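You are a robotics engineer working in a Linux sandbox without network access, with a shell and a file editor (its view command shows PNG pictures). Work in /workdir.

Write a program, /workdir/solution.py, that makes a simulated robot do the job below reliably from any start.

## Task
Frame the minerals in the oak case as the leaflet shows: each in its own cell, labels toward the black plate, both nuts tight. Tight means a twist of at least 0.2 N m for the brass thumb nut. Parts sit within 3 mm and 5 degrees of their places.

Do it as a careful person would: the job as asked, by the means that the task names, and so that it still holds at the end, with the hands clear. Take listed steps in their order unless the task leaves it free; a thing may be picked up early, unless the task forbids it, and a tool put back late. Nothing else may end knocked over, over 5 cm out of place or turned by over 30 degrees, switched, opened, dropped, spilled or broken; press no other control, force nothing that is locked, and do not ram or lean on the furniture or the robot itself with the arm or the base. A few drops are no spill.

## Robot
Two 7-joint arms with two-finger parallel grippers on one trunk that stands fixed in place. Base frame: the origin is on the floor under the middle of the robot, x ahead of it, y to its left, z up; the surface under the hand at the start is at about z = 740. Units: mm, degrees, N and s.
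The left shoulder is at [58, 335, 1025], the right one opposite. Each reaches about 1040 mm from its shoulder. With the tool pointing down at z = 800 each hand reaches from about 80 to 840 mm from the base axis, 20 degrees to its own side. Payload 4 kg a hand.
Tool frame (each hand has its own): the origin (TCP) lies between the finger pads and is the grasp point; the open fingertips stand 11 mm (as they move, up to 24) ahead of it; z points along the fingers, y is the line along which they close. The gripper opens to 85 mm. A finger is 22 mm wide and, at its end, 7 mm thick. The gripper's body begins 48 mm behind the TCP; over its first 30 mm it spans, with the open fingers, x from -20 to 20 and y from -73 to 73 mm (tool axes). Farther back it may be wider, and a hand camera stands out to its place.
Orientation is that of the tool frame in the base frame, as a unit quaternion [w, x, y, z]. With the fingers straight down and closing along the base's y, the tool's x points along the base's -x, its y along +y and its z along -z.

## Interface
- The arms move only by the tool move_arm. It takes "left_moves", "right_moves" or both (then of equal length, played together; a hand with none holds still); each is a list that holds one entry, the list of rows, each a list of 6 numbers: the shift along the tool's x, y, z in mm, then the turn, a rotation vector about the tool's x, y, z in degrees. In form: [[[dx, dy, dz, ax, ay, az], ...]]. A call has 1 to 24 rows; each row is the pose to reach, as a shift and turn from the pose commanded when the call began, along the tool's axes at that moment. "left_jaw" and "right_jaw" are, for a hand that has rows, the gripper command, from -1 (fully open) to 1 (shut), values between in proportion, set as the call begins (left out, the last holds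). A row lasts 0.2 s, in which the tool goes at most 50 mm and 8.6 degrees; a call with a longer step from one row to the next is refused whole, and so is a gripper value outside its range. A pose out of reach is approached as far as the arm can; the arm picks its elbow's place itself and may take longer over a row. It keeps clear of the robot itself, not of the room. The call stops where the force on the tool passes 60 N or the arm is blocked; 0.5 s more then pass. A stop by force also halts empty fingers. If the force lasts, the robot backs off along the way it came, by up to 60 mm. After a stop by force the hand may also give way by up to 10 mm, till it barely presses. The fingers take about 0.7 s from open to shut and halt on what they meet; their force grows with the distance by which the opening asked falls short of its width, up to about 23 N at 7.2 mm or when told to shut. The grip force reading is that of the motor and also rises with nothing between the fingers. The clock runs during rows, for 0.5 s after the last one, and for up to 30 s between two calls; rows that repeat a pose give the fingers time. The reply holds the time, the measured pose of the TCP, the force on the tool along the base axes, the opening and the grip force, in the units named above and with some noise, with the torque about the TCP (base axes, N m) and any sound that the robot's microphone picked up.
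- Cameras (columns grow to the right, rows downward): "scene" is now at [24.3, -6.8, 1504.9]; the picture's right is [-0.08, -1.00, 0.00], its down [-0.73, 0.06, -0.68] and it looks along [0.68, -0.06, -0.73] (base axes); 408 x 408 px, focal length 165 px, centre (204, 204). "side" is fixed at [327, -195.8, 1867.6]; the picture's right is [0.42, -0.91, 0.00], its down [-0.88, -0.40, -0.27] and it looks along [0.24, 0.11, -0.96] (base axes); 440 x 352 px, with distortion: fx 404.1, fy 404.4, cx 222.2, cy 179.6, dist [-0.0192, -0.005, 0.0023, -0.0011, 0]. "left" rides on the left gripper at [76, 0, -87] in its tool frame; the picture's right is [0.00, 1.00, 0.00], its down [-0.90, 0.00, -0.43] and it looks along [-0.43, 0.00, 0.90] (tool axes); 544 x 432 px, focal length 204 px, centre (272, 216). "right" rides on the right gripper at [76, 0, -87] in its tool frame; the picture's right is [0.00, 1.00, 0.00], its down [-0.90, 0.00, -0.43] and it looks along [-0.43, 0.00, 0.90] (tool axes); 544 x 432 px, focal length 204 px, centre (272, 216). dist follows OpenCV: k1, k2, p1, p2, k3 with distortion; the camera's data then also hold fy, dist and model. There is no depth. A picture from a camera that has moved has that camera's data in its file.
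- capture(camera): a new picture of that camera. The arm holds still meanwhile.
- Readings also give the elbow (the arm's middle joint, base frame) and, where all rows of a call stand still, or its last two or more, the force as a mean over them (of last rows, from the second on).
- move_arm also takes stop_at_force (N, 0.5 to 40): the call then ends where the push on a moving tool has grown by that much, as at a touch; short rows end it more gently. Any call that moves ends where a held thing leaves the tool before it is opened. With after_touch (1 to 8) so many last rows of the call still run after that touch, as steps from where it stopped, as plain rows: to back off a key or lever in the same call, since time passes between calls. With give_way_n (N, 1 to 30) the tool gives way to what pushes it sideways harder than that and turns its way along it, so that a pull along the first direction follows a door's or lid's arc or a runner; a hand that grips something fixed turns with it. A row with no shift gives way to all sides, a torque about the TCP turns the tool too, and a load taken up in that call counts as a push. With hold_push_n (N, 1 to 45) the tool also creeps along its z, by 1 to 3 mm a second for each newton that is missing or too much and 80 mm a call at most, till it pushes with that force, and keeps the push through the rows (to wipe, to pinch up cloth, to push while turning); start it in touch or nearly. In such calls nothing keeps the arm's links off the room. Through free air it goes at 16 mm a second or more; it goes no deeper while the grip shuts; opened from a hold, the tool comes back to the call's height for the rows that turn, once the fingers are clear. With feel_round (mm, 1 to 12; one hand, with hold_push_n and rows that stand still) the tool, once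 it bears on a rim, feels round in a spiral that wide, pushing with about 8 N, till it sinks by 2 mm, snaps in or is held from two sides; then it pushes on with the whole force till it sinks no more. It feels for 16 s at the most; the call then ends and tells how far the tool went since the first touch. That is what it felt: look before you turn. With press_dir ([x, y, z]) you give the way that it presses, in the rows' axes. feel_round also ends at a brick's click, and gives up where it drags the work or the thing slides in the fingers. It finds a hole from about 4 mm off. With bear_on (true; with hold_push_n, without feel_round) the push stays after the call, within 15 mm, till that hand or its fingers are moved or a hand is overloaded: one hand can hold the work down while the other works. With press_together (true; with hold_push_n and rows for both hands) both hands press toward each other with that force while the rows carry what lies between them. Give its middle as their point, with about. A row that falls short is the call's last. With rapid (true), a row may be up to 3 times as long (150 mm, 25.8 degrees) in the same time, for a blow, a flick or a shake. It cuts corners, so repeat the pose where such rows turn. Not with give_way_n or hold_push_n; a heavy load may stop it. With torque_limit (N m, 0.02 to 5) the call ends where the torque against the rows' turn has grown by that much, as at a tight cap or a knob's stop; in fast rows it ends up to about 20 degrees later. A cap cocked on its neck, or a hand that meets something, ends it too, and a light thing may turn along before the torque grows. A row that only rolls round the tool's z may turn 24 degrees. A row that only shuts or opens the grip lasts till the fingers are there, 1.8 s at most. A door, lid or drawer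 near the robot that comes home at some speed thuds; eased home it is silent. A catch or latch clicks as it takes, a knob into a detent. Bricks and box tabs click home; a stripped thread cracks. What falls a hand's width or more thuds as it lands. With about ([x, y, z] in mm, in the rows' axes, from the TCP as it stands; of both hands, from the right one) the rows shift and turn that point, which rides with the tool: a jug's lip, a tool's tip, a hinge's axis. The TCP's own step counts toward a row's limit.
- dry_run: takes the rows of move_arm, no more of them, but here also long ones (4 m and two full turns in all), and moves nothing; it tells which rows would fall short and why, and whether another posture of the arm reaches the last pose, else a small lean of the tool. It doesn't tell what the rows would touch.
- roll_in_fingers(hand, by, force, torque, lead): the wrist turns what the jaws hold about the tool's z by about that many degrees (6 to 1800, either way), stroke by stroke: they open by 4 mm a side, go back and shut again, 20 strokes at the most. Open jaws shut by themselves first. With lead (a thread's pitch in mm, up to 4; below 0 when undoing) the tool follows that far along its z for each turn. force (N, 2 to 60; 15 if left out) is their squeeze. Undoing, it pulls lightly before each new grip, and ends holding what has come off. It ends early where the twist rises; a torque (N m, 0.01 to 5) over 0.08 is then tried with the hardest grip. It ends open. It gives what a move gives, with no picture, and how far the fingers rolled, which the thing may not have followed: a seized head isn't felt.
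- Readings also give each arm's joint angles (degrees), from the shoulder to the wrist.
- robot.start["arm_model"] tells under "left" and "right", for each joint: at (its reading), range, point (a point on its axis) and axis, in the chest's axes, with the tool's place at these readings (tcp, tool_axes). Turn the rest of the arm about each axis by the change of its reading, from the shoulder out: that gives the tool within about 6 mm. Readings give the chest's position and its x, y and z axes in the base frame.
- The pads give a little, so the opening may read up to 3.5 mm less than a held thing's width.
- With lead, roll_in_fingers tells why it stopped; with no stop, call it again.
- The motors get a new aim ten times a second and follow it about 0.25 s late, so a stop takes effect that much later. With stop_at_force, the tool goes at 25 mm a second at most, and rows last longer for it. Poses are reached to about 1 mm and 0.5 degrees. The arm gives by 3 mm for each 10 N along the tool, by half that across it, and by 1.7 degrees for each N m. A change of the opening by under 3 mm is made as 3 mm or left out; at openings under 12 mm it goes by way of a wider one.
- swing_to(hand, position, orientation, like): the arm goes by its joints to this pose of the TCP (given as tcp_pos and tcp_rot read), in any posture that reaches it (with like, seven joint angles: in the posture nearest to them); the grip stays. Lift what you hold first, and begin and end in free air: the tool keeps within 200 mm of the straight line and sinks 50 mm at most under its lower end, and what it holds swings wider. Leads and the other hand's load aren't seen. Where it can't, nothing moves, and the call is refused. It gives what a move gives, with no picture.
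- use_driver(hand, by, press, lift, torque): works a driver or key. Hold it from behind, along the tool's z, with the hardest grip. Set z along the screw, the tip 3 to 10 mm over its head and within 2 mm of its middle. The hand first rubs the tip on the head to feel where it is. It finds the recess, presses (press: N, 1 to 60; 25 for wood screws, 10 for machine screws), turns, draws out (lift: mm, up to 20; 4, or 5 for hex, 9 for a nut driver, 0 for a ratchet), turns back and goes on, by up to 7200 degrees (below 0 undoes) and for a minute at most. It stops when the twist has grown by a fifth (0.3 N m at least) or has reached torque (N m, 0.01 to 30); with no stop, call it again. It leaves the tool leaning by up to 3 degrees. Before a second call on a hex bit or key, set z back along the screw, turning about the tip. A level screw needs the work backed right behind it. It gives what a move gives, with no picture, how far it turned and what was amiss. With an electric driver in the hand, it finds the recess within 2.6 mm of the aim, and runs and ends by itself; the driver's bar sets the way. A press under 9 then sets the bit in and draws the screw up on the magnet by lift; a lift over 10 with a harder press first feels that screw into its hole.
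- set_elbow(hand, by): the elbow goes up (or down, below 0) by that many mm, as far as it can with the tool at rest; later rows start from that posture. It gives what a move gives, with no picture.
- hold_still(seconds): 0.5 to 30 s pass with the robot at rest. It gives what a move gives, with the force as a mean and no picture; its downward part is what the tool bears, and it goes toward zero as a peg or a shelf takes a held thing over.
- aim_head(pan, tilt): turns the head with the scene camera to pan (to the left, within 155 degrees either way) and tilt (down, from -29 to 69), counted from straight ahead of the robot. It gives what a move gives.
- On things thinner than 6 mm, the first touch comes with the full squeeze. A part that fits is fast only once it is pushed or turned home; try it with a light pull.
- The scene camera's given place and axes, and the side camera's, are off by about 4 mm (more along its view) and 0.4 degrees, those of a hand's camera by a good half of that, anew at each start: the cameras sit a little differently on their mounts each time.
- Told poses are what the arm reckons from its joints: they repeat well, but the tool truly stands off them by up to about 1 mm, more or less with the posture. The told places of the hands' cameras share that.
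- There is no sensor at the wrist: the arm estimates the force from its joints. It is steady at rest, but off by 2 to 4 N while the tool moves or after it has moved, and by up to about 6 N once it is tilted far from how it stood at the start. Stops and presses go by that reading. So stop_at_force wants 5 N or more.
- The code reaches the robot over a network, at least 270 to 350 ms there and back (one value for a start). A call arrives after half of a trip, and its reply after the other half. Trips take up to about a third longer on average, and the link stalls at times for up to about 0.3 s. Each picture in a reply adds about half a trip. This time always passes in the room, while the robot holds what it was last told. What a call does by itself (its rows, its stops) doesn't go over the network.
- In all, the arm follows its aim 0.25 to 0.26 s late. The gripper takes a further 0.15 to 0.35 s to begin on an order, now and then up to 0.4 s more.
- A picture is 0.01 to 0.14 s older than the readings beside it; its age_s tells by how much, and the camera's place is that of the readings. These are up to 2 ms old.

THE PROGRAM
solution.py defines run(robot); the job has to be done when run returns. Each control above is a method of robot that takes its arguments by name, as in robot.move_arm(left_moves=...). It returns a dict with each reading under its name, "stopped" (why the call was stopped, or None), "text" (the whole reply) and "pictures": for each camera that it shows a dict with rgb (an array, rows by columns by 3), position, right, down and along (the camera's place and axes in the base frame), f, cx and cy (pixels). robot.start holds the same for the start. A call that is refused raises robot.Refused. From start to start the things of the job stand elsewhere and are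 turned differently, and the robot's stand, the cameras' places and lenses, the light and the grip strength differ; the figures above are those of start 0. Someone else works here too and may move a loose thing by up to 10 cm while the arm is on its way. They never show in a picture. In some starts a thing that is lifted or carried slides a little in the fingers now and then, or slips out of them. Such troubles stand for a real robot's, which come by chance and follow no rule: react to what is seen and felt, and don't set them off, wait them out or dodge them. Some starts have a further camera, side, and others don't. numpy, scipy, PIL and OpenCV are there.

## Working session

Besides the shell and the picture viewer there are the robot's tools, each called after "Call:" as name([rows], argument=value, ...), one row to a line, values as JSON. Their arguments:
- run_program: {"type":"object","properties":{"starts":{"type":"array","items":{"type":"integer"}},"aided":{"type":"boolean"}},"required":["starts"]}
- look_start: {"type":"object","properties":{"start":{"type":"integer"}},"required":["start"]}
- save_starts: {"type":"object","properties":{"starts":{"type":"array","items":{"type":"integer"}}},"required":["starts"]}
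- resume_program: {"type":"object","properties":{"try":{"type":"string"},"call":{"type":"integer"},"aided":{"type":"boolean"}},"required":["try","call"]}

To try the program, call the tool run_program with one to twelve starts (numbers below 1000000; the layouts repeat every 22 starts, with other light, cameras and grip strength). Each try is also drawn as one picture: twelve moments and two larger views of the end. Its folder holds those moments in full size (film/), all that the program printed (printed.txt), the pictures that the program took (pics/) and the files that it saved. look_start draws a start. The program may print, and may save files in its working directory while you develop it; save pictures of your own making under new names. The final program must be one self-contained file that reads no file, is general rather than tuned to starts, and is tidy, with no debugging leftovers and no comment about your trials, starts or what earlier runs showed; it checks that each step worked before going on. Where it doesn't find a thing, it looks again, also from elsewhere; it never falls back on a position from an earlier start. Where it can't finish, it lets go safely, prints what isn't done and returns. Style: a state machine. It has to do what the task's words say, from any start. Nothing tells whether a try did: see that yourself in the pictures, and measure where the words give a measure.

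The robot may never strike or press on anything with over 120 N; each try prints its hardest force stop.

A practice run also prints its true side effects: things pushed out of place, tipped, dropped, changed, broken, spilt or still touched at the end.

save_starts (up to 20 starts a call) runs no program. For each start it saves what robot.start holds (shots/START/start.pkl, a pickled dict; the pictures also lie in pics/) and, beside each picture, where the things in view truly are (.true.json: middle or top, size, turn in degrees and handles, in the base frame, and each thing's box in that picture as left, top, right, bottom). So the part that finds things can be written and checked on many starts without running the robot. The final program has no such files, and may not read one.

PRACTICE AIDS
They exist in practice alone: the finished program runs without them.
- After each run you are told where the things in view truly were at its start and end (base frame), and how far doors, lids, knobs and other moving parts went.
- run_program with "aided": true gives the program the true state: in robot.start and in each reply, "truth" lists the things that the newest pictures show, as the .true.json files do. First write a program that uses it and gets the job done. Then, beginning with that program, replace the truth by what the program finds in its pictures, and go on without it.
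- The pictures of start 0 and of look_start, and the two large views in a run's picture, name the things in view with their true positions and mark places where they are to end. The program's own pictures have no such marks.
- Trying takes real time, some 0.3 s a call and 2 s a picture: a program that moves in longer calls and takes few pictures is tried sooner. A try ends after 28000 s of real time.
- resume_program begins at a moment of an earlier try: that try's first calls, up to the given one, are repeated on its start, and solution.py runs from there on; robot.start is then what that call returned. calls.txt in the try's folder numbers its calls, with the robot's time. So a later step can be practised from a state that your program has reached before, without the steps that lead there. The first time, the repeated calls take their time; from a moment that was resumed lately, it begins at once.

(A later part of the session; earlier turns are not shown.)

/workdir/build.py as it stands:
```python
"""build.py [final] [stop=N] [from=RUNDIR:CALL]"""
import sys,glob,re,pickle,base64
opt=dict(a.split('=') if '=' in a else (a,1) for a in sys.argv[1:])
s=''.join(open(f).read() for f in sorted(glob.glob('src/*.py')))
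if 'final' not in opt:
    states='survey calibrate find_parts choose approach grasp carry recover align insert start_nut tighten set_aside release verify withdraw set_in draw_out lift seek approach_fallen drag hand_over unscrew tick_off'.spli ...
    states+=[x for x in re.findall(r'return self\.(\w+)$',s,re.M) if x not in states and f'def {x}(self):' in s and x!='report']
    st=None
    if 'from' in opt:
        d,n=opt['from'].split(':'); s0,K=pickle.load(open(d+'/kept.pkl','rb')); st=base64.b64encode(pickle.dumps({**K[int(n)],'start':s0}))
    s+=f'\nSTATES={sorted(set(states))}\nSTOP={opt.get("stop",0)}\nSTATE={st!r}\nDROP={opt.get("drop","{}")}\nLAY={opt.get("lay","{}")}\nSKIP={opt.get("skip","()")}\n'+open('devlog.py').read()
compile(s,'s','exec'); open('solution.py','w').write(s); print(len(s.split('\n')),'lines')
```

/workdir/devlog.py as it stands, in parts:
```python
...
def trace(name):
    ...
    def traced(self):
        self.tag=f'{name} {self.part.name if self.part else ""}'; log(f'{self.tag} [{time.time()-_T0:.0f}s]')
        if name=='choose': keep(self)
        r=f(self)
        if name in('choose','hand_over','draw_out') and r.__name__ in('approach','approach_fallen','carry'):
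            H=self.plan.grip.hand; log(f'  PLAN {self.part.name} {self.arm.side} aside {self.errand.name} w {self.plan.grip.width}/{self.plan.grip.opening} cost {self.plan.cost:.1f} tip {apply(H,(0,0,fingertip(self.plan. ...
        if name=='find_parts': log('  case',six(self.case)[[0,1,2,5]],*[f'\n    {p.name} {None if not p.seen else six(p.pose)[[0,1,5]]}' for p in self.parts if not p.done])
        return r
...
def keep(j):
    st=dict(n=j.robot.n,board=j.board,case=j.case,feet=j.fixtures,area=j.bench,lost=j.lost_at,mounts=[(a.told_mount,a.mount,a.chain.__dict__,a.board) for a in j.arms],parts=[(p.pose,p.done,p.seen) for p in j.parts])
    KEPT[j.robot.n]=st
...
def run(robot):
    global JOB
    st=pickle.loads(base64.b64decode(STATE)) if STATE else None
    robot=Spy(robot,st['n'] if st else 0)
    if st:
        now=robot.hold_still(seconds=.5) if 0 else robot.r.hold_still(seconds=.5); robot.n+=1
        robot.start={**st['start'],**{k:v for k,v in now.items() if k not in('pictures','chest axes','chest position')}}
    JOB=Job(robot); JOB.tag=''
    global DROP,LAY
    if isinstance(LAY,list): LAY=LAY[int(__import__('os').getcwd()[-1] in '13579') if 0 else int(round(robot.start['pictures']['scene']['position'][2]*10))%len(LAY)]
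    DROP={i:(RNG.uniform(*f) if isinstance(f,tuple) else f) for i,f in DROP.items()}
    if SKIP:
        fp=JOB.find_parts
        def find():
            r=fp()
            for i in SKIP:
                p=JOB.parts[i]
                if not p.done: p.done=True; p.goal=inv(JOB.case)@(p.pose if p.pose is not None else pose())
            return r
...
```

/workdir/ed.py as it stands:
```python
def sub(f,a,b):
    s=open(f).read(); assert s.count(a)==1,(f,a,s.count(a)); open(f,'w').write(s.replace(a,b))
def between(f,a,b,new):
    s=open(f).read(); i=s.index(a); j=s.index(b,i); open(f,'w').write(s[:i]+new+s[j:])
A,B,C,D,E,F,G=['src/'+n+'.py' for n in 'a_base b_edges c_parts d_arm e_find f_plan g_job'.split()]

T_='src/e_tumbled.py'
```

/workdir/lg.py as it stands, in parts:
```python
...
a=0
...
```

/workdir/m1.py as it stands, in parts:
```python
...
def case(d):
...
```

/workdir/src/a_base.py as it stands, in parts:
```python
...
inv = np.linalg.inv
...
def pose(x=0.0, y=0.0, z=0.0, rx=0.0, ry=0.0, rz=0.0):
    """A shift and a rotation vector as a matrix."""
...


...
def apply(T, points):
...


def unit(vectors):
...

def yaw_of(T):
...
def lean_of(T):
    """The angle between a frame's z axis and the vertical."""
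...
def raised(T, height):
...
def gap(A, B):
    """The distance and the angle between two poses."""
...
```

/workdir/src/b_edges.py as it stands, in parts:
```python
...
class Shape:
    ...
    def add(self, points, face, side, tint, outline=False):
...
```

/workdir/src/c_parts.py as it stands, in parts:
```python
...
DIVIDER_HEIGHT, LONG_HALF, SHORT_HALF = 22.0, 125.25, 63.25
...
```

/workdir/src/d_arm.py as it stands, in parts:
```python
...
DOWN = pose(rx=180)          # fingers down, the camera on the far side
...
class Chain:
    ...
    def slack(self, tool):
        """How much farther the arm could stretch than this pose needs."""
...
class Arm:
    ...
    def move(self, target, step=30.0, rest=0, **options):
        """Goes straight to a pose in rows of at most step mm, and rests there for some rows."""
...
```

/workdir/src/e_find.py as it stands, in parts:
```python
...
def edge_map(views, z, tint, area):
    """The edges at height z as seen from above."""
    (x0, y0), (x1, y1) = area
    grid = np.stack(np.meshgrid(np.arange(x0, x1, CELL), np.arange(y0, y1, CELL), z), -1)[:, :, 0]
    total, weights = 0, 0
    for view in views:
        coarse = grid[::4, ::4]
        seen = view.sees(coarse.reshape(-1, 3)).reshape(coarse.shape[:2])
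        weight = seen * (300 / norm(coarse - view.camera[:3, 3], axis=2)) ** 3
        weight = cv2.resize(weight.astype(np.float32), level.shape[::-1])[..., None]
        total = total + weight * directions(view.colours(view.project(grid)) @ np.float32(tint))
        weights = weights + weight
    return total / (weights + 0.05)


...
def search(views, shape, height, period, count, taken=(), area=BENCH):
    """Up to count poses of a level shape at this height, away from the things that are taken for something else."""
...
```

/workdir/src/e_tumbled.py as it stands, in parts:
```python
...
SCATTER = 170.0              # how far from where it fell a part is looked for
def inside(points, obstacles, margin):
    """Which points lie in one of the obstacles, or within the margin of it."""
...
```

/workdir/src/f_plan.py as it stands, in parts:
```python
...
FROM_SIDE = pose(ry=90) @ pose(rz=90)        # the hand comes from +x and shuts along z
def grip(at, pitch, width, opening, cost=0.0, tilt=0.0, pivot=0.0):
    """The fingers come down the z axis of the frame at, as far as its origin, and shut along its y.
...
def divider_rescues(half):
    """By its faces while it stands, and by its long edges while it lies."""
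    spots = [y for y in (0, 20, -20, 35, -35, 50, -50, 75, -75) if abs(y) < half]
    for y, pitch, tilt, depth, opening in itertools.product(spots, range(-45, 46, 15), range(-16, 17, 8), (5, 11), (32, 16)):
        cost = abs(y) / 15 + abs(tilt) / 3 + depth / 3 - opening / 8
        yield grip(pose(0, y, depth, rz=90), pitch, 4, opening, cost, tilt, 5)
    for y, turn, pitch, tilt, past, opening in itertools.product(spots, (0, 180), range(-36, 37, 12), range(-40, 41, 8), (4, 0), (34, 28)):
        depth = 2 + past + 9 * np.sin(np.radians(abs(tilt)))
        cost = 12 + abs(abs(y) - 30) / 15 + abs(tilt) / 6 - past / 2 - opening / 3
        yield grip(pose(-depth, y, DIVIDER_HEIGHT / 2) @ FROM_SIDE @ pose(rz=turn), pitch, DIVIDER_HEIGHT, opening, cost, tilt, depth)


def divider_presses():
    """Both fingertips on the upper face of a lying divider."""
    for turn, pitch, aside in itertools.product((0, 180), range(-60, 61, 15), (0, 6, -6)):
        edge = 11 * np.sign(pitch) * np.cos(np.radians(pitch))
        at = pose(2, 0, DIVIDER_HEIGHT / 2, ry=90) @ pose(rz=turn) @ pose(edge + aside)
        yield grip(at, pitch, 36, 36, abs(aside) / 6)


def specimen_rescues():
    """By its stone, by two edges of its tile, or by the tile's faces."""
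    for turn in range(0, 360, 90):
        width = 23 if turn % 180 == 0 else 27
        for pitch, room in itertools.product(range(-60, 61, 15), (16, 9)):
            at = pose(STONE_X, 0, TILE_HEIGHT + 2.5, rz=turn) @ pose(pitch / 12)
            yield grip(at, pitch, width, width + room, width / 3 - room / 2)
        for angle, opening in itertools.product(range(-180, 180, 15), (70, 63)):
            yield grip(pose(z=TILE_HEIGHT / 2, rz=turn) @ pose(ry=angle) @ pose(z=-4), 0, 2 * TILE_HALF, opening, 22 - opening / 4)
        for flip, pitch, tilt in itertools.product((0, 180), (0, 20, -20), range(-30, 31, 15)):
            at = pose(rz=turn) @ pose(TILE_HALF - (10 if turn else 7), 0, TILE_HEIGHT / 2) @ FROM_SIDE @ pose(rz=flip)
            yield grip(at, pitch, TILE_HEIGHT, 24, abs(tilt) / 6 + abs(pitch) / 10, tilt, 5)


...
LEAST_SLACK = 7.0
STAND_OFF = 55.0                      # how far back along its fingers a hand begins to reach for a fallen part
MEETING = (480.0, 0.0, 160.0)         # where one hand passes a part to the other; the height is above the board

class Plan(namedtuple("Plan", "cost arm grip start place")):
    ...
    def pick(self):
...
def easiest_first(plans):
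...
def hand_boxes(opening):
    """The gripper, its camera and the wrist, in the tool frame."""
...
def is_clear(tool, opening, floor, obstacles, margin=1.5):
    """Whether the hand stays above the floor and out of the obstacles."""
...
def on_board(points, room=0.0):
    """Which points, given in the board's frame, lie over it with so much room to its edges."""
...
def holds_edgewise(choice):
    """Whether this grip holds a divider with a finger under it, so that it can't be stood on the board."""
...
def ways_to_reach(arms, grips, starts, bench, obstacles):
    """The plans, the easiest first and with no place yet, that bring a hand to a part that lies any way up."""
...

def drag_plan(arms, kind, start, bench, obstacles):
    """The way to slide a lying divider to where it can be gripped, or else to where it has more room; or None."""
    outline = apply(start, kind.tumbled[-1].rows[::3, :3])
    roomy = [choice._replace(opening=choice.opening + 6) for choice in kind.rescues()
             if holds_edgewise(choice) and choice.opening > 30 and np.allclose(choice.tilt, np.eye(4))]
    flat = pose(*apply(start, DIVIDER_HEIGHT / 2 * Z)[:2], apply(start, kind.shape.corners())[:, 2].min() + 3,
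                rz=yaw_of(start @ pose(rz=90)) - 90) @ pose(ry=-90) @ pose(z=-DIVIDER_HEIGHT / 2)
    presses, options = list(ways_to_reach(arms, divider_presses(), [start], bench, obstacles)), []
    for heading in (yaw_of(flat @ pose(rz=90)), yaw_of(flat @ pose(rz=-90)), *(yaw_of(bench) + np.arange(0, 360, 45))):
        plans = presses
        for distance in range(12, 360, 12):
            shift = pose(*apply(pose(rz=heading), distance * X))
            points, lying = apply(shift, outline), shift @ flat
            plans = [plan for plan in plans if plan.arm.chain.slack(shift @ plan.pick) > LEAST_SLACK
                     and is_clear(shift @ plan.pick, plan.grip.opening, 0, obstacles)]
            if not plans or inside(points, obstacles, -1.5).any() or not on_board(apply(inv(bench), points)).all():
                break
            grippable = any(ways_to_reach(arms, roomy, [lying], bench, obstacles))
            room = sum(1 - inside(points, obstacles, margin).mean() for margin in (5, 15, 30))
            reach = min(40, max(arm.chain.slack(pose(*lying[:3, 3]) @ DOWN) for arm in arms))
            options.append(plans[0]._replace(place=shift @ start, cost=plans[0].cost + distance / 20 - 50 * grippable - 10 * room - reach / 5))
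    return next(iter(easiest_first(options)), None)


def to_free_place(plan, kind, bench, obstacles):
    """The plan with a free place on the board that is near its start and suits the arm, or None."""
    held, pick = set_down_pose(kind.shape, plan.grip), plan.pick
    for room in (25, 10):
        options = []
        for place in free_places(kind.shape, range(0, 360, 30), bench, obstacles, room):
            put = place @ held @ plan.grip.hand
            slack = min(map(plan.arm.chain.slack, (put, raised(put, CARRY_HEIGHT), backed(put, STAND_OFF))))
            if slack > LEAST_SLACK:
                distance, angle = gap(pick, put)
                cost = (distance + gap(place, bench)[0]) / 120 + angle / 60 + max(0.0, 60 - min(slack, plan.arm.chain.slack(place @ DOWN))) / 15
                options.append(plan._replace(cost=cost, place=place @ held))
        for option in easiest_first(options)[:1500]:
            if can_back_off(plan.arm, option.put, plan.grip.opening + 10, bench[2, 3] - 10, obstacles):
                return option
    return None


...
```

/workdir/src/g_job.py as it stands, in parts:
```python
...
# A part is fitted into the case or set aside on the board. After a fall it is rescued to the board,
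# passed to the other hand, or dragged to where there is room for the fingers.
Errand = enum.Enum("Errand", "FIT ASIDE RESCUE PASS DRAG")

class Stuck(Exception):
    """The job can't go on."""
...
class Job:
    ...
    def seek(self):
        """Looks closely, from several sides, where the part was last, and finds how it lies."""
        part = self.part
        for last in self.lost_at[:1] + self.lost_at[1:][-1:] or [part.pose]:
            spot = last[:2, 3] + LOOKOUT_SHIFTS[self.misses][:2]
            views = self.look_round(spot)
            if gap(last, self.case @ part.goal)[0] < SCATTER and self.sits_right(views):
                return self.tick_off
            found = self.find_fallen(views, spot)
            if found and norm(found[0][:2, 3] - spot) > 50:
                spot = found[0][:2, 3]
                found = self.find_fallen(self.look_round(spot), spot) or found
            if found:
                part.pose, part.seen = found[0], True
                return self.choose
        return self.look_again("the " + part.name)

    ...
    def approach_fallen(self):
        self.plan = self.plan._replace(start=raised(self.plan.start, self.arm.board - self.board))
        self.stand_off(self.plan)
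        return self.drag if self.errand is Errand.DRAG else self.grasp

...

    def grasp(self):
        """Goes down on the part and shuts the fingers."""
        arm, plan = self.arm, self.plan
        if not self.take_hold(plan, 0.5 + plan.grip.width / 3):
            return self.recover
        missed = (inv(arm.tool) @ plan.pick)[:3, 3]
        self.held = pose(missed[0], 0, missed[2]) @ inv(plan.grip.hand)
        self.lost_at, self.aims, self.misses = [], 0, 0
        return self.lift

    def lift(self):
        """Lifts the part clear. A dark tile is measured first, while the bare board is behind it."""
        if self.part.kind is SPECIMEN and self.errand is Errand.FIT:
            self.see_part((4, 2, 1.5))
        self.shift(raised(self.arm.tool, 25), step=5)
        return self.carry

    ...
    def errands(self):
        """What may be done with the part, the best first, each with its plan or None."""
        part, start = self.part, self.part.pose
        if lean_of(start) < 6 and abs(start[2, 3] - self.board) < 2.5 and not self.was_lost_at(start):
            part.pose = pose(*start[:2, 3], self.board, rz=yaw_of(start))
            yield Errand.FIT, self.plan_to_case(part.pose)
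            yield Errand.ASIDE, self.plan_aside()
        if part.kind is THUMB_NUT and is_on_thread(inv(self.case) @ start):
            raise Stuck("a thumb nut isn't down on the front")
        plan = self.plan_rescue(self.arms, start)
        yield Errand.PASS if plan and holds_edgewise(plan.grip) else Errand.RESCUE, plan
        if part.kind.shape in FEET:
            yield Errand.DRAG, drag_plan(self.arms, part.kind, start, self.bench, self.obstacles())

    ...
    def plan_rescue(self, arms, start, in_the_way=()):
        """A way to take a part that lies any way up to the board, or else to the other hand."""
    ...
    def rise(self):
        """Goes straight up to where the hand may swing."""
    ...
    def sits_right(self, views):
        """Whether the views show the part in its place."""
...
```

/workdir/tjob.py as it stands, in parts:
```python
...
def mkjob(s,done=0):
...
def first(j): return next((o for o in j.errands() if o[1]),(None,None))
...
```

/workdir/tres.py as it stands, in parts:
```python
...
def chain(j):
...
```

```bash
cd /workdir; diff old/src_034/e_find.py src/e_find.py | head -40; diff old/src_034/b_edges.py src/b_edges.py | grep '^<'; python - <<'E'
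from ed import *
sub(E,'level.shape[::-1])','grid.shape[1::-1])')
sub('build.py',"compile(s,'s','exec');","""import symtable,builtins
def undefined(s):
    top=symtable.symtable(s,'s','exec'); known={x.get_name() for x in top.get_symbols() if x.is_assigned() or x.is_imported() or x.is_namespace()}|set(dir(builtins))|{'JOB'}; out=set(); used=set()
    def walk(t):
        for x in t.get_symbols():
            if x.is_referenced() and x.is_global():
                used.add(x.get_name())
                if x.get_name() not in known: out.add((t.get_name(),x.get_name()))
        for c in t.get_children(): walk(c)
    walk(top)
    attrs=set(re.findall(r'self\\.(\\w+)',s)); defined=set(re.findall(r'def (\\w+)',s))|{a for l in s.split('\\n') if re.search(r'[^=<>!]= ',l) for a in re.findall(r'self\\.(\\w+)',l.rsplit(' = ',1)[0])}|{'grip','place'}
    print('undefined',out,attrs-defined,'unused',known-used-set(dir(builtins))-{'run','JOB'},{d for d in re.findall(r'    def (\\w+)',s) if len(re.findall(r'\\b'+d+r'\\b',s))<2}-{'__getattr__'})
undefined(s)
compile(s,'s','exec');""")
E
python build.py stop=1 'lay=[{0:(105,0,3,0,-20)},{0:(0,0,49,40,25)}]'
```

```text
10c10
<     """The edges at height z seen from above: per cell a direction, of length up to 1, toward the brighter side."""
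---
>     """The edges at height z as seen from above."""
15,16d14
<         level = (view.colours(view.project(grid)) @ np.float32(tint))
<         slope = np.dstack([cv2.Sobel(level, -1, 1, 0), cv2.Sobel(level, -1, 0, 1)]) / 8
21c19
<         total = total + weight * slope / np.hypot(norm(slope, axis=2, keepdims=True), 3)
---
>         total = total + weight * directions(view.colours(view.project(grid)) @ np.float32(tint))
109,110c107,108
< def name_stones(views, tiles, names):
<     """Tells which of the tiles bears which of the named stones."""
---
> def unlike_stones(views, tiles, names):
>     """How far the colour of each tile's stone lies from that of each of the named stones."""
112,113c110
<     unlike = norm((colours - [STONES[name] for name in names]) * (0.4, 1, 1), axis=2)
<     return {names[j]: tiles[i] for i, j in zip(*linear_sum_assignment(unlike ** 2)) if unlike[i, j] < 0.6}
---
>     return norm((colours - [STONES[name] for name in names]) * (0.4, 1, 1), axis=2)
<     """Points on a thing's edges, in its own frame, and the boxes it is made of.
<         self.boxes = []
<     def sees(self, points, blockers=(), gripper=True, border=4):
<         if gripper:
<             blockers = [*blockers, (self.tool, gripper_boxes(self.opening, margin=2.5))]
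<         for T, boxes in blockers:
<     def __init__(self, view, shape, T, reach, blockers=(), gripper=True):
<         rows, eye = shape.rows, apply(inv(T), view.camera[:3, 3])
<         points, face, side = rows[:, :3], rows[:, 3:6], rows[:, 6:9]
<         outline = rows[:, 12] > 0
<         sight = (eye - points) / norm(eye - points, axis=1, keepdims=True)
<         first, second = (face * sight).sum(1), (side * sight).sum(1)
<         use = np.where(outline, first * second < 0, first > 0.15)
<         use &= view.sees(apply(T, points + 0.3 * (face + side)), [*blockers, (T, shape.boxes)], gripper)
<         self.view, self.expected = view, int(use.sum())
<         self.index, self.points = np.flatnonzero(use), points[use]
<         self.index, self.points, self.normals = self.index[found], self.points[found], normals[found]
undefined set() {'tag', 'start'} unused set() set()
2024 lines
```

Call:
run_program(starts=[3,4], aided=true)

```text
start 3: the program ran to its end; ended at 520 s after 163 calls; force stops 0; side effects: none; picture: runs/036_start3/film.png
truly, at the start (base frame, mm): oak specimen case middle [560.0, -52.0, 784.0], turned -86.0 degrees; long divider middle [685.0, -42.0, 760.0], turned -86.0 degrees; short divider middle [727.0, 122.0, 760.0], turned -86.0 degrees; short divider middle [740.0, -38.0, 760.0], turned -86.0 degrees; short divider middle [752.0, -197.0, 760.0], turned -86.0 degrees; amethyst specimen middle [552.0, 350.0, 767.0], turned -83.0 degrees; pyrite specimen middle [478.0, 168.0, 766.0], turned -90.0 degrees; malachite specimen middle [647.0, 269.0, 766.0], turned -84.0 degrees; rose quartz specimen middle [465.0, 343.0, 767.0], turned -81.0 degrees; jasper specimen middle [566.0, 175.0, 766.0], turned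 -88.0 degrees; lapis specimen middle [654.0, 181.0, 766.0], turned -82.0 degrees; calcite specimen middle [471.0, 256.0, 767.0], turned -91.0 degrees; obsidian specimen middle [559.0, 262.0, 767.0], turned -85.0 degrees; glazed oak front middle [647.0, -391.0, 756.0], turned 4.0 degrees; brass thumb nut middle [542.0, -269.0, 756.0], turned -86.0 degrees; brass thumb nut middle [617.0, -263.0, 756.0], turned -86.0 degrees
truly, at the end (base frame, mm): oak specimen case middle [560.0, -52.0, 784.0], turned -86.0 degrees; long divider middle [561.0, -52.0, 766.0], turned 94.0 degrees; short divider middle [727.0, 122.0, 760.0], turned -86.0 degrees; short divider middle [740.0, -38.0, 760.0], turned -86.0 degrees; short divider middle [752.0, -197.0, 760.0], turned -86.0 degrees; amethyst specimen middle [552.0, 350.0, 767.0], turned -83.0 degrees; pyrite specimen middle [478.0, 168.0, 766.0], turned -90.0 degrees; malachite specimen middle [647.0, 269.0, 766.0], turned -84.0 degrees; rose quartz specimen middle [465.0, 343.0, 767.0], turned -81.0 degrees; jasper specimen middle [566.0, 175.0, 766.0], turned -88.0 degrees; lapis specimen middle [654.0, 181.0, 766.0], turned -82.0 degrees; calcite specimen middle [471.0, 256.0, 767.0], turned -91.0 degrees; obsidian specimen middle [559.0, 262.0, 767.0], turned -85.0 degrees; glazed oak front middle [647.0, -391.0, 756.0], turned 4.0 degrees; brass thumb nut middle [542.0, -269.0, 756.0], turned -86.0 degrees; brass thumb nut middle [617.0, -263.0, 756.0], turned -86.0 degrees
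The long divider slipped out of the fingers.
Not done: short divider, short divider, short divider, amethyst, pyrite, malachite, rose quartz, jasper, lapis, calcite, obsidian, glazed front, thumb nut, thumb nut
calls 163, pictures 50, 817 s real, tries [3, 0, 0, 0, 0, 0, 0, 0, 0, 0, 0, 0, 0, 0, 0] surveys 3

start 4: the program ran to its end; ended at 2060 s after 542 calls; force stops 0; side effects: none; picture: runs/036_start4/film.png
truly, at the start (base frame, mm): oak specimen case middle [546.0, -133.0, 784.0], turned -91.0 degrees; long divider middle [671.0, -135.0, 760.0], turned -91.0 degrees; short divider middle [729.0, 24.0, 760.0], turned -91.0 degrees; short divider middle [726.0, -136.0, 760.0], turned -91.0 degrees; short divider middle [723.0, -296.0, 760.0], turned -91.0 degrees; amethyst specimen middle [576.0, 267.0, 767.0], turned -88.0 degrees; pyrite specimen middle [485.0, 93.0, 766.0], turned -95.0 degrees; malachite specimen middle [662.0, 178.0, 766.0], turned -89.0 degrees; rose quartz specimen middle [488.0, 269.0, 767.0], turned -86.0 degrees; jasper specimen middle [573.0, 91.0, 766.0], turned -93.0 degrees; lapis specimen middle [661.0, 90.0, 766.0], turned -87.0 degrees; calcite specimen middle [486.0, 181.0, 767.0], turned -96.0 degrees; obsidian specimen middle [574.0, 179.0, 767.0], turned -90.0 degrees; glazed oak front middle [600.0, -479.0, 756.0], turned -1.0 degrees; brass thumb nut middle [507.0, -348.0, 756.0], turned -91.0 degrees; brass thumb nut middle [582.0, -349.0, 756.0], turned -91.0 degrees
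truly, at the end (base frame, mm): oak specimen case middle [533.0, -135.0, 784.0], turned -92.0 degrees; long divider middle [642.0, -146.0, 751.0], turned -91.0 degrees; short divider middle [729.0, 24.0, 760.0], turned -91.0 degrees; short divider middle [726.0, -136.0, 760.0], turned -91.0 degrees; short divider middle [723.0, -296.0, 760.0], turned -91.0 degrees; amethyst specimen middle [576.0, 267.0, 767.0], turned -88.0 degrees; pyrite specimen middle [485.0, 93.0, 766.0], turned -95.0 degrees; malachite specimen middle [662.0, 178.0, 766.0], turned -89.0 degrees; rose quartz specimen middle [488.0, 269.0, 767.0], turned -86.0 degrees; jasper specimen middle [573.0, 91.0, 766.0], turned -93.0 degrees; lapis specimen middle [661.0, 90.0, 766.0], turned -87.0 degrees; calcite specimen middle [486.0, 181.0, 767.0], turned -96.0 degrees; obsidian specimen middle [574.0, 179.0, 767.0], turned -90.0 degrees; glazed oak front middle [600.0, -479.0, 756.0], turned -1.0 degrees; brass thumb nut middle [507.0, -348.0, 756.0], turned -91.0 degrees; brass thumb nut middle [582.0, -349.0, 756.0], turned -91.0 degrees
The long divider slipped out of the fingers.
Stopped: the long divider won't go in
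Not done: long divider, short divider, short divider, short divider, amethyst, pyrite, malachite, rose quartz, jasper, lapis, calcite, obsidian, glazed front, thumb nut, thumb nut
calls 542, pictures 185, 4217 s real, tries [17, 0, 0, 0, 0, 0, 0, 0, 0, 0, 0, 0, 0, 0, 0] surveys 2
```

```bash
cd /workdir; python lg.py 036_start3 ^seek 75 | grep -v "look_round\|survey" | cut -c1-200; echo; python lg.py 036_start4 ^seek 110 "PLAN|locate|drag"
```

```text
seek long divider [346s]
 pic34 refit_case CASE share 0.90 n 614 d [-0.1 0 0.2 0 0 0.0] at [560.2 -51.6 749.1 4.4]
 pic34 sits_right LONG_DIVIDER share 0.05 n 196 d [0.5 1.9 2.0 0.3 0.1 1.4] at [560.5 -49.6 757.1 5.9]
 pic30 locate LYING_LONG merit 686 share 0.99 at [-2 -2 47] lean 87 TRUE err [-0.3 0.0 -0.0] tilt 90
 pic30 locate LYING_LONG merit 630 share 0.94 at [-2 -2 48] lean 89 TRUE err [-0.3 0.0 0.1] tilt 90
choose long divider [409s]
 PLAN long divider right aside PASS w 22.0/34 cost -0.9 tip [-6 -35 11] pitch 0 tilt 0 lean 3>90 to [-76 58 160 0 0 -114] yaw pick 135 put 160 slack 165 437
approach_fallen long divider [410s]
 #90 swing<stand_off<approach_fallen r 306.4 [538.9 -23.5 924.3] [-1.2 -2.8 135.2] F [1.3 -0.4 -0.6] w 85.0 0.0 
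 #91 jaws<stand_off<approach_fallen r 309.0 [538.9 -23.5 924] [-1.2 -2.8 135.2] F [1.5 -0.5 -0.5] w 33.6 0.0 
 #92 stand_off<approach_fallen r 311.0 [538.3 -23.5 870.6] [-1.5 -3.5 135.1] F [1.2 -0.9 -0.1] w 33.6 0.0 
grasp long divider [440s]
 #93 take_hold<grasp r 314.3 [539.6 -22.2 814.6] [-1.2 -2.8 135.2] F [0.7 0.6 1.5] w 33.6 0.1 
 #94 jaws<take_hold<grasp r 316.5 [539.7 -22.2 814.9] [-1.3 -2.9 135.2] F [0.5 0.6 1.8] w 22.0 43.5 
lift long divider [446s]
 #95 lift r 318.5 [540.3 -22.2 840] [-1.2 -2.8 135.2] F [0.5 1.2 -0.9] w 22.0 44.0 
carry long divider [448s]
 #96 carry r 319.7 [540.4 -22 857.3] [-1.2 -2.9 135.2] F [0.7 0.4 -1.1] w 22.0 43.6 
 #97 carry r 321.5 [540.4 -22.4 987.5] [-1.2 -2.8 135.2] F [1.3 0.7 -0.6] w 22.0 44.1 
 #98 swing<go<carry r 330.7 [441.3 -5 1050.4] [-20.7 -116.2 116.5] F [0.7 -0.6 0.4] w 22.0 43.4 
 #99 carry r 333.1 [439.6 -4.2 919.6] [-20.6 -116.4 116.4] F [1 -1.3 1] w 22.0 43.9 
hand_over long divider [479s]
 #100 swing<stand_off<hand_over l 337.8 [497.5 -6.3 1032.7] [0.1 -0.1 -20] F [0.8 -1.3 1.4] w 85.0 0.0 
 #101 jaws<stand_off<hand_over l 340.6 [497.6 -5.9 1032.9] [0.1 -0.2 -20] F [0.7 -1.3 1.5] w 31.5 0.1 
 #102 stand_off<hand_over l 342.5 [497.4 -6.7 992.9] [0 0.3 -20.1] F [-0.8 -2.6 3.4] w 31.5 0.1 
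 #103 take_hold<hand_over l 345.7 [497.3 -6.4 938.5] [0.1 -0.1 -20] F [0.6 -0.7 1.1] w 31.5 0.0 
 #104 jaws<take_hold<hand_over l 348.1 [497.4 -6.6 939] [-0.3 0 -20.1] F [0.5 0.3 2.1] w 3.8 40.2 
 #105 jaws<hand_over r 350.5 [439.7 -4.2 919.8] [-20.9 -116.4 116.4] F [1 -1.8 0.6] w 36.4 0.0 
 #106 jaws<hand_over l 352.3 [497.6 -5.9 937.9] [-0.1 -0.2 -20] F [-0.1 -1.9 0.9] w 3.8 40.0 
 #107 hand_over r 354.9 [402.7 -107.5 918.9] [-20.7 -116.3 116.5] F [1.9 -1.4 0.8] w 36.4 0.1 
 PLAN long divider left aside RESCUE w 4/32 cost 7.3 tip [0 20 5] pitch 0 tilt 0 lean 0>0 to [165 360 0 0 0 -150] yaw pick -20 put -56 slack 137 83
carry long divider [523s]
 #108 swing<use<carry r 364.6 [350.3 -380.3 1030.1] [-0.2 0.1 0] F [0.9 -0.5 0.4] w 36.4 0.1 
 #109 carry l 369.0 [707.5 303.8 861.6] [0 0.1 -55.4] F [-0.8 -0.4 1.1] w 3.8 40.0 
set_aside long divider [548s]
 #110 set_aside l 374.2 [708.7 304 778.5] [0 0 -55.4] F [-0.9 -0.5 5.5] w 3.8 39.9 
release long divider [561s]
 #111 jaws<release l 376.9 [708.5 303.9 778.5] [-0.1 0 -55.4] F [1 -0.4 0.3] w 11.9 0.2 
 #112 jaws<release l 379.1 [708.5 303.9 778.5] [-0.1 0 -55.4] F [1 -0.5 0.3] w 38.1 0.0 
 #113 release l 381.9 [708.6 303.4 831.8] [-0.1 0 -55.4] F [1.1 -1.4 -0.9] w 38.1 0.1 
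 #114 rise<release l 383.5 [708.2 303.6 861.4] [-0.1 0 -55.4] F [-1 -0.7 0.1] w 38.1 0.0 
 #115 rise<release l 385.1 [707.8 303 908.6] [-0.1 0.1 -55.4] F [-0.2 -2.1 1.1] w 38.1 0.0 
find_parts long divider [657s]
 case [560.0 -51.5 749.0 4.3] 
 long divider [698.0 319.0 34.3] 
 short divider [752.0 -197.1 4.5] 
 short divider [739.5 -38.2 4.4] 
 short divider [727.5 120.3 4.2] 
 amethyst [553.1 349.7 7.3] 
 pyrite [478.1 167.9 0.6] 
 malachite [647.3 268.2 6.2] 
 rose quartz [465.3 343.4 9.3] 
 jasper [565.9 173.9 2.2] 
 lapis [653.9 180.3 8.2] 
 calcite [471.3 248.5 -0.2] 

 pic30 locate LYING_LONG merit 568 share 1.00 at [107 -1 2] lean 89 TRUE err [1.2 0.6 -0.7] tilt 90
 pic30 locate LYING_LONG merit 468 share 0.88 at [85 -1 2] lean 90 TRUE err [1.2 0.7 -0.8] tilt 90
 PLAN long divider right aside DRAG w 36/36 cost -73.8 tip [2 0 11] pitch -90 tilt 0 lean 1>1 to [107 -85 2 0 -89 0] yaw pick -1 put -1 slack 110 132
drag long divider [532s]
 #94 drag r 334.2 [642.7 -135.1 778] [-0.1 0.7 -1.4] F [0.2 -0.2 1.5] w 36.7 0.1 
 #95 drag r 335.7 [643 -135.6 775.9] [0 1 -1] F [0.5 0 1.1] w 36.7 0.4 stopped in row 3 (right hand): TOUCH 
 #96 drag r 341.8 [642.8 -219.2 775.6] [0.2 0.5 -0.9] F [-1.7 3.1 10.5] w 36.4 0.4 
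 #97 rise<drag r 343.4 [641.7 -219.8 800] [0 0.9 -0.9] F [-1.7 -0.7 -1] w 36.1 0.0 
 #98 rise<drag r 345.4 [641.3 -220.1 902.8] [0 1 -0.9] F [0 -0.9 0.7] w 36.1 0.1 
 pic35 locate LYING_LONG merit 566 share 1.00 at [107 -1 2] lean 89 TRUE err [1.1 0.6 -0.5] tilt 90
 pic35 locate LYING_LONG merit 451 share 0.87 at [85 -1 2] lean 89 TRUE err [1.1 0.7 -0.9] tilt 90
 pic40 locate LYING_LONG merit 567 share 0.99 at [107 -1 3] lean 92 TRUE err [1.0 0.6 -0.4] tilt 90
 pic40 locate LYING_LONG merit 467 share 0.89 at [85 -1 1] lean 87 TRUE err [1.0 0.6 -0.6] tilt 90
 PLAN long divider right aside DRAG w 36/36 cost -73.5 tip [2 0 11] pitch -90 tilt 0 lean 2>2 to [107 -85 3 0 -92 0] yaw pick -1 put -1 slack 124 148
drag long divider [776s]
 #124 drag r 445.3 [641 -134.4 778.2] [-0.5 -1.7 -1] F [-0.5 -1.3 3.7] w 36.4 0.1 
 #125 drag r 447.0 [641.8 -134.8 776.2] [0.1 -1.9 -1] F [-0.4 -1.6 3.2] w 36.4 0.4 stopped in row 3 (right hand): TOUCH 
 #126 drag r 452.2 [641.1 -215.3 775.8] [0.7 -2.4 -1.1] F [-1.1 5.9 10.2] w 36.7 2.2 
 #127 rise<drag r 453.9 [639.8 -219.1 800.7] [0.1 -2.2 -1.1] F [0.3 -1 -0.8] w 35.6 0.0 
 #128 rise<drag r 455.9 [640 -218.6 903.8] [0.1 -2.2 -1.1] F [-0.3 0.7 -1] w 35.6 0.1 
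 pic45 locate LYING_LONG merit 569 share 1.00 at [107 -3 2] lean 90 TRUE err [0.9 0.5 -0.4] tilt 90
 pic45 locate LYING_LONG merit 509 share 0.93 at [107 -3 2] lean 87 TRUE err [0.9 0.5 -0.3] tilt 90
 pic50 locate LYING_LONG merit 569 share 1.00 at [107 -3 2] lean 90 TRUE err [1.0 0.6 -0.3] tilt 90
 pic50 locate LYING_LONG merit 461 share 0.88 at [85 -3 2] lean 88 TRUE err [1.0 0.7 -0.6] tilt 90
 PLAN long divider right aside DRAG w 36/36 cost -74.0 tip [2 0 11] pitch -90 tilt 0 lean 0>0 to [107 -87 3 0 -90 0] yaw pick -1 put -1 slack 115 138
drag long divider [1031s]
 #154 drag r 559.4 [641.7 -137.8 777.9] [-0.5 -0.1 -1] F [-0.4 0.7 1] w 35.6 0.1 
 #155 drag r 561.1 [642.6 -137.5 776] [0.1 0.2 -1] F [0.2 0.9 0.1] w 35.6 0.0 stopped in row 3 (right hand): TOUCH 
 #156 drag r 567.0 [642.2 -220.9 775.6] [0 -0.3 -1] F [-1.5 1 10.8] w 36.4 0.7 
 #157 rise<drag r 568.6 [640.5 -221.7 799.6] [0.1 0.2 -1.1] F [0.4 0 -1.4] w 36.4 0.2 
 #158 rise<drag r 570.7 [641 -221.1 902.9] [0.1 0.2 -1.1] F [-0.2 0.7 -0.7] w 36.4 0.1 
 pic55 locate LYING_LONG merit 570 share 1.00 at [107 -3 2] lean 88 TRUE err [1.0 0.4 -0.6] tilt 90
 pic55 locate LYING_LONG merit 464 share 0.88 at [85 -3 2] lean 92 TRUE err [1.0 0.4 -0.6] tilt 90
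 pic60 locate LYING_LONG merit 572 share 1.00 at [107 -3 2] lean 89 TRUE err [1.1 0.3 -0.7] tilt 90
 pic60 locate LYING_LONG merit 454 share 0.87 at [85 -3 1] lean 89 TRUE err [1.1 0.4 -1.1] tilt 90
 PLAN long divider right aside DRAG w 36/36 cost -74.0 tip [2 0 11] pitch -90 tilt 0 lean 1>1 to [107 -87 2 0 -89 0] yaw pick -1 put -1 slack 108 131
```

View /workdir/runs/036_start3/film.png

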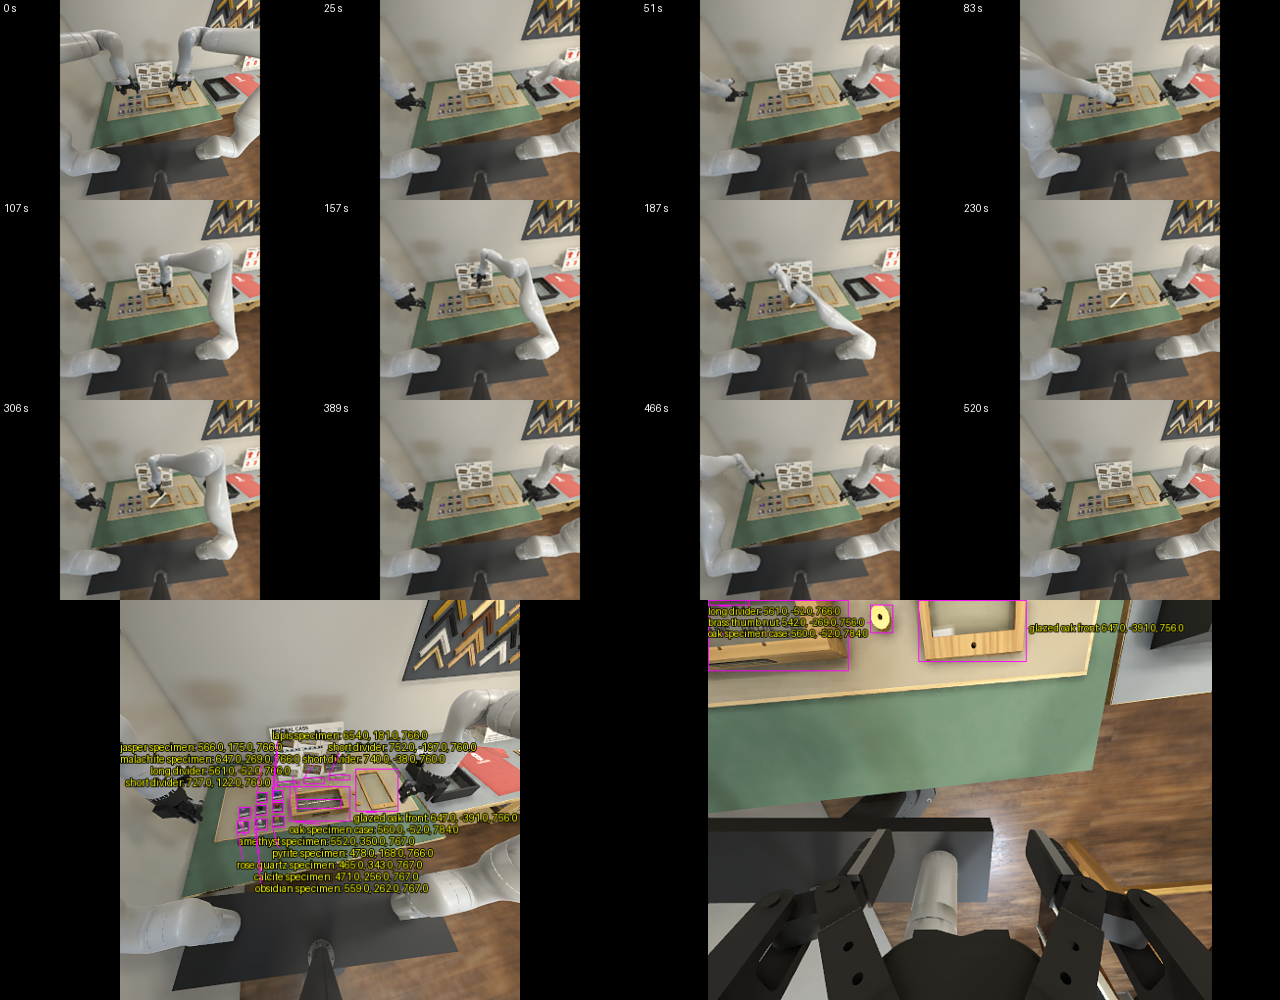

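```bash
cd /workdir; python - <<'E'
from ed import *
between(F,'def divider_presses','def specimen_rescues','''def divider_pushes(y, z):
    """The shut fingers on the floor at a point beside a divider that lies flat."""
    for turn, pitch, tilt in itertools.product(range(0, 360, 90), range(-30, 31, 10), (0, 12, -12)):
        yield grip(pose(-2, y, z) @ FROM_SIDE @ pose(rz=turn), pitch, 0, 0, abs(tilt) / 4, tilt)


''')
between(F,'def drag_plan','def to_free_place','''def push_plan(arms, kind, start, bench, obstacles):
    """The way to push a divider along the floor to where it can be gripped, or else to where it has more room; or None."""
    middle, corners = DIVIDER_HEIGHT / 2 * Z, kind.shape.corners()
    flat = pose(*apply(start, middle)[:2], apply(start, corners)[:, 2].min() + 2, rz=yaw_of(start @ pose(rz=90)) - 90)
    flat = flat @ pose(ry=-90) @ pose(*-middle)
    outline, options = apply(start, kind.tumbled[-1].rows[::3, :3]), []
    roomy = [choice._replace(opening=choice.opening + 6) for choice in kind.rescues()
             if holds_edgewise(choice) and choice.opening > 30 and np.allclose(choice.tilt, np.eye(4))]
    for way in (Y, -Y, Z, -Z):
        _, y, z = middle - way * (np.ptp(corners, axis=0) / 2 + PUSH_GAP + 8)
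        plans = list(ways_to_reach(arms, divider_pushes(y, z), [flat], bench, obstacles))
        for distance in range(12, 360, 12):
            shift = pose(*distance * flat[:3, :3] @ way)
            points, lying = apply(shift, outline), shift @ flat
            plans = [plan for plan in plans if plan.arm.chain.slack(shift @ plan.pick) > LEAST_SLACK
                     and is_clear(shift @ plan.pick, 0, 0, obstacles, 3)]
            if not plans or inside(points, obstacles, -1.5).any() or not on_board(apply(inv(bench), points)).all():
                break
            grippable = any(ways_to_reach(arms, roomy, [raised(lying, 1)], bench, obstacles))
            room = sum(1 - inside(points, obstacles, margin).mean() for margin in (5, 15, 30))
            reach = min(40, max(arm.chain.slack(pose(*lying[:3, 3]) @ DOWN) for arm in arms))
            options.append(plans[0]._replace(place=lying, cost=plans[0].cost + distance / 20 - 50 * grippable - 10 * room - reach / 5))
    return next(iter(easiest_first(options)), None)


''')
sub(F,'''MEETING = (''','''PUSH_GAP = 10.0                       # between the fingers and a part that they are about to push
MEETING = (''')
sub(F,"(0, 20, -20, 35, -35, 50, -50, 75, -75)","(0, 20, -20, 35, -35, 50, -50, 78, -78, 100, -100)")
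sub(G,"PASS DRAG","PASS PUSH"); sub(G,"or dragged to","or pushed to")
sub(G,"yield Errand.DRAG, drag_plan","yield Errand.PUSH, push_plan")
between(G,"        return self.drag if","    def grasp",'''        return self.push if self.errand is Errand.PUSH else self.grasp

    def push(self):
        """Feels for the floor beside a divider, and pushes the divider along just above it."""
        arm, plan = self.arm, self.plan
        way = (plan.place - plan.start)[:2, 3]
        arm.move(raised(plan.pick, -5), step=8, stop_at_force=6)
        if arm.tool[2, 3] < plan.pick[2, 3] + 3:
            arm.move(raised(arm.tool, 1.2), rest=1)
            arm.move(pose(*way + PUSH_GAP * unit(way)) @ arm.tool, step=20, stop_at_force=8)
        self.rise()
        self.part.pose, self.lost_at = plan.place, []
        return self.seek

''')
sub('build.py','approach_fallen drag','approach_fallen push')
sub('build.py','''\\nSKIP=''','''\\nLIMIT={opt.get("limit",3300)}\\nSKIP=''')
sub('devlog.py',"        if name=='choose': keep(self)\n","        if name=='choose': keep(self)\n        if name=='choose' and time.time()-_T0>LIMIT: raise Stuck('dev time limit')\n")
E
cat > tlie.py <<'E'
from tres import *
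import functools
for s in eval(sys.argv[1]):
    out=[]; t0=time.time()
    for i,x,y in eval(sys.argv[2]):
        j=mkjob(s,i); j.part=j.parts[i]; T=j.case@pose(x,y,2)@pose(ry=-90)@pose(z=-11); o=''
        for k in range(4):
            j.part.pose=T; e,pl=first(j)
            if pl is None: o+='X'; break
            if e is Errand.PASS:
                b=j.plan_rescue([a for a in j.arms if a is not pl.arm],pl.place,[(pl.put,hand_boxes(pl.grip.opening)+[[-8],[8]])])
                o+=f"g{lean_of(pl.pick@DOWN):.0f}y{abs(apply(pl.grip.hand,(0,0,24))[1]):.0f}"+('' if b else 'X'); break
            T=pl.place; o+='p(%d,%d)'%tuple(apply(inv(j.case)@T,(0,0,11))[:2])
        out.append(o)
    print(s,round(j.case[0,3]),' | '.join(out),f'{time.time()-t0:.0f}s',flush=True)
E
export OMP_NUM_THREADS=1; S="[(0,100,0),(0,148,0),(1,155,-160),(2,155,0),(3,155,160),(2,95,0),(2,205,0)]"; (timeout 560 python tlie.py "2,9,0,13" "$S" >/tmp/a.txt 2>&1 & timeout 560 python tlie.py "8,10,20,3" "$S" > /tmp/b.txt 2>&1; wait); sort -n /tmp/a.txt /tmp/b.txt
```

```text
0 563 p(100,-60)g12y100 | g0y20 | g0y20 | g0y20 | g12y20 | p(95,-192)g0y35 | p(205,-12)p(205,0)p(205,-12)p(205,0) 123s
2 641 p(100,-107)g36y100 | g24y20 | p(107,-160)g36y50 | g24y20 | g0y20 | p(95,-12)p(95,-24)p(95,-36)p(95,-48) | p(205,-11)p(205,12)p(205,0)p(205,-11) 101s
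3 560 p(100,-59)g12y100 | g12y20 | g0y20 | g12y20 | g0y20 | p(95,-180)g0y35 | p(205,-12)p(205,0)p(205,-12)p(205,0) 136s
8 603 p(100,-60)g12y100 | g12y20 | g0y20 | g12y20 | g36y0 | p(95,108)g36y50 | p(205,12)p(205,-12)p(205,0)p(205,12) 81s
9 606 p(99,-60)g12y100 | g24y20 | g0y20 | g24y20 | g24y20 | p(94,120)g0y50 | p(204,-12)p(204,0)p(204,-12)p(204,0) 89s
10 580 p(100,60)g12y100 | g0y20 | g12y20 | g12y20 | g0y20 | p(95,-167)g0y35 | p(205,-11)p(205,12)p(205,0)p(205,-11) 115s
13 593 p(100,-72)g0y100 | g0y20 | g0y20 | g0y20 | g24y20 | p(95,-191)g0y35 | p(204,-12)p(204,0)p(204,-12)p(204,0) 100s
20 565 p(100,-72)g0y100 | g12y20 | g0y20 | g12y20 | g0y20 | p(95,-168)g0y35 | p(204,11)p(205,0)p(204,11)p(205,0) 119s
```

```bash
cd /workdir; python - <<'E'
from ed import *
sub(F,'''    for turn, pitch, tilt in itertools.product(range(0, 360, 90), range(-30, 31, 10), (0, 12, -12)):
        yield grip(pose(-2, y, z) @ FROM_SIDE @ pose(rz=turn), pitch, 0, 0, abs(tilt) / 4, tilt)
''','''    for turn, pitch, tilt, aside in itertools.product(range(0, 360, 90), range(-30, 31, 10), range(-24, 25, 12), (0, 4, -4)):
        yield grip(pose(-2, y, z + aside) @ FROM_SIDE @ pose(rz=turn), pitch, 0, 0, abs(tilt) / 4 + abs(aside) / 2, tilt)
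''')
sub(F,"is_clear(shift @ plan.pick, 0, 0, obstacles, 3)","is_clear(shift @ plan.pick, 0, 0, obstacles)")
sub(F,"plans = list(ways_to_reach(arms, divider_pushes(y, z), [flat], bench, obstacles))","plans = [plan for arm in arms for plan in itertools.islice(ways_to_reach([arm], divider_pushes(y, z), [flat], bench, obstacles), 80)]")
sub(F,'''            grippable = any(ways_to_reach(arms, roomy, [raised(lying, 1)], bench, obstacles))
''','''            gripping = next((2 * plan.cost for plan in ways_to_reach(arms, roomy, [raised(lying, 1)], bench, obstacles)), 70)
''')
sub(F,"- 50 * grippable","+ gripping")
sub(G,'''        """Lifts the part clear. A dark tile is measured first, while the bare board is behind it."""
''','''        """Lifts the part clear, and away from the leaflet. A dark tile is measured first, while the bare board is behind it."""
''')
sub(G,'''        self.shift(raised(self.arm.tool, 25), step=5)
''','''        x, y, _ = apply(inv(self.bench), self.plan.start[:3, 3])
        if x > 160 and abs(y) < 200 and self.errand is Errand.FIT:
            self.shift(raised(self.arm.tool, 15), step=5)
            self.shift(pose(*-30 * self.bench[:2, 0], 5) @ self.arm.tool, step=10)
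        else:
            self.shift(raised(self.arm.tool, 25), step=5)
''')
sub(G,'''            if gap(last, self.case @ part.goal)[0] < SCATTER and self.sits_right(views):''','''            if gap(last, self.case)[0] < 250 and self.sits_right(views):''')
between('devlog.py',"    global DROP,LAY\n","    DROP={i:",'''    global DROP,LAY,SKIP,STOP
    h=int(round(robot.start['pictures']['scene']['position'][2]*10))
    DROP,LAY,SKIP,STOP=[v[h%len(v)] if isinstance(v,list) else v for v in(DROP,LAY,SKIP,STOP)]
''')
E
python build.py 'stop=[4,10]' limit=2400 'lay=[{0:(108,0,3,0,-14),1:(108,30,3,0,-14),2:(150,0,3,10,20),3:(-20,30,50,70,25)},{}]' 'skip=[(),(0,1,2,3)]' 'drop=[{},{i:(.1,.8) for i in range(4,12)}]'
```

```text
undefined set() {'tag', 'start'} unused set() set()
2033 lines
```

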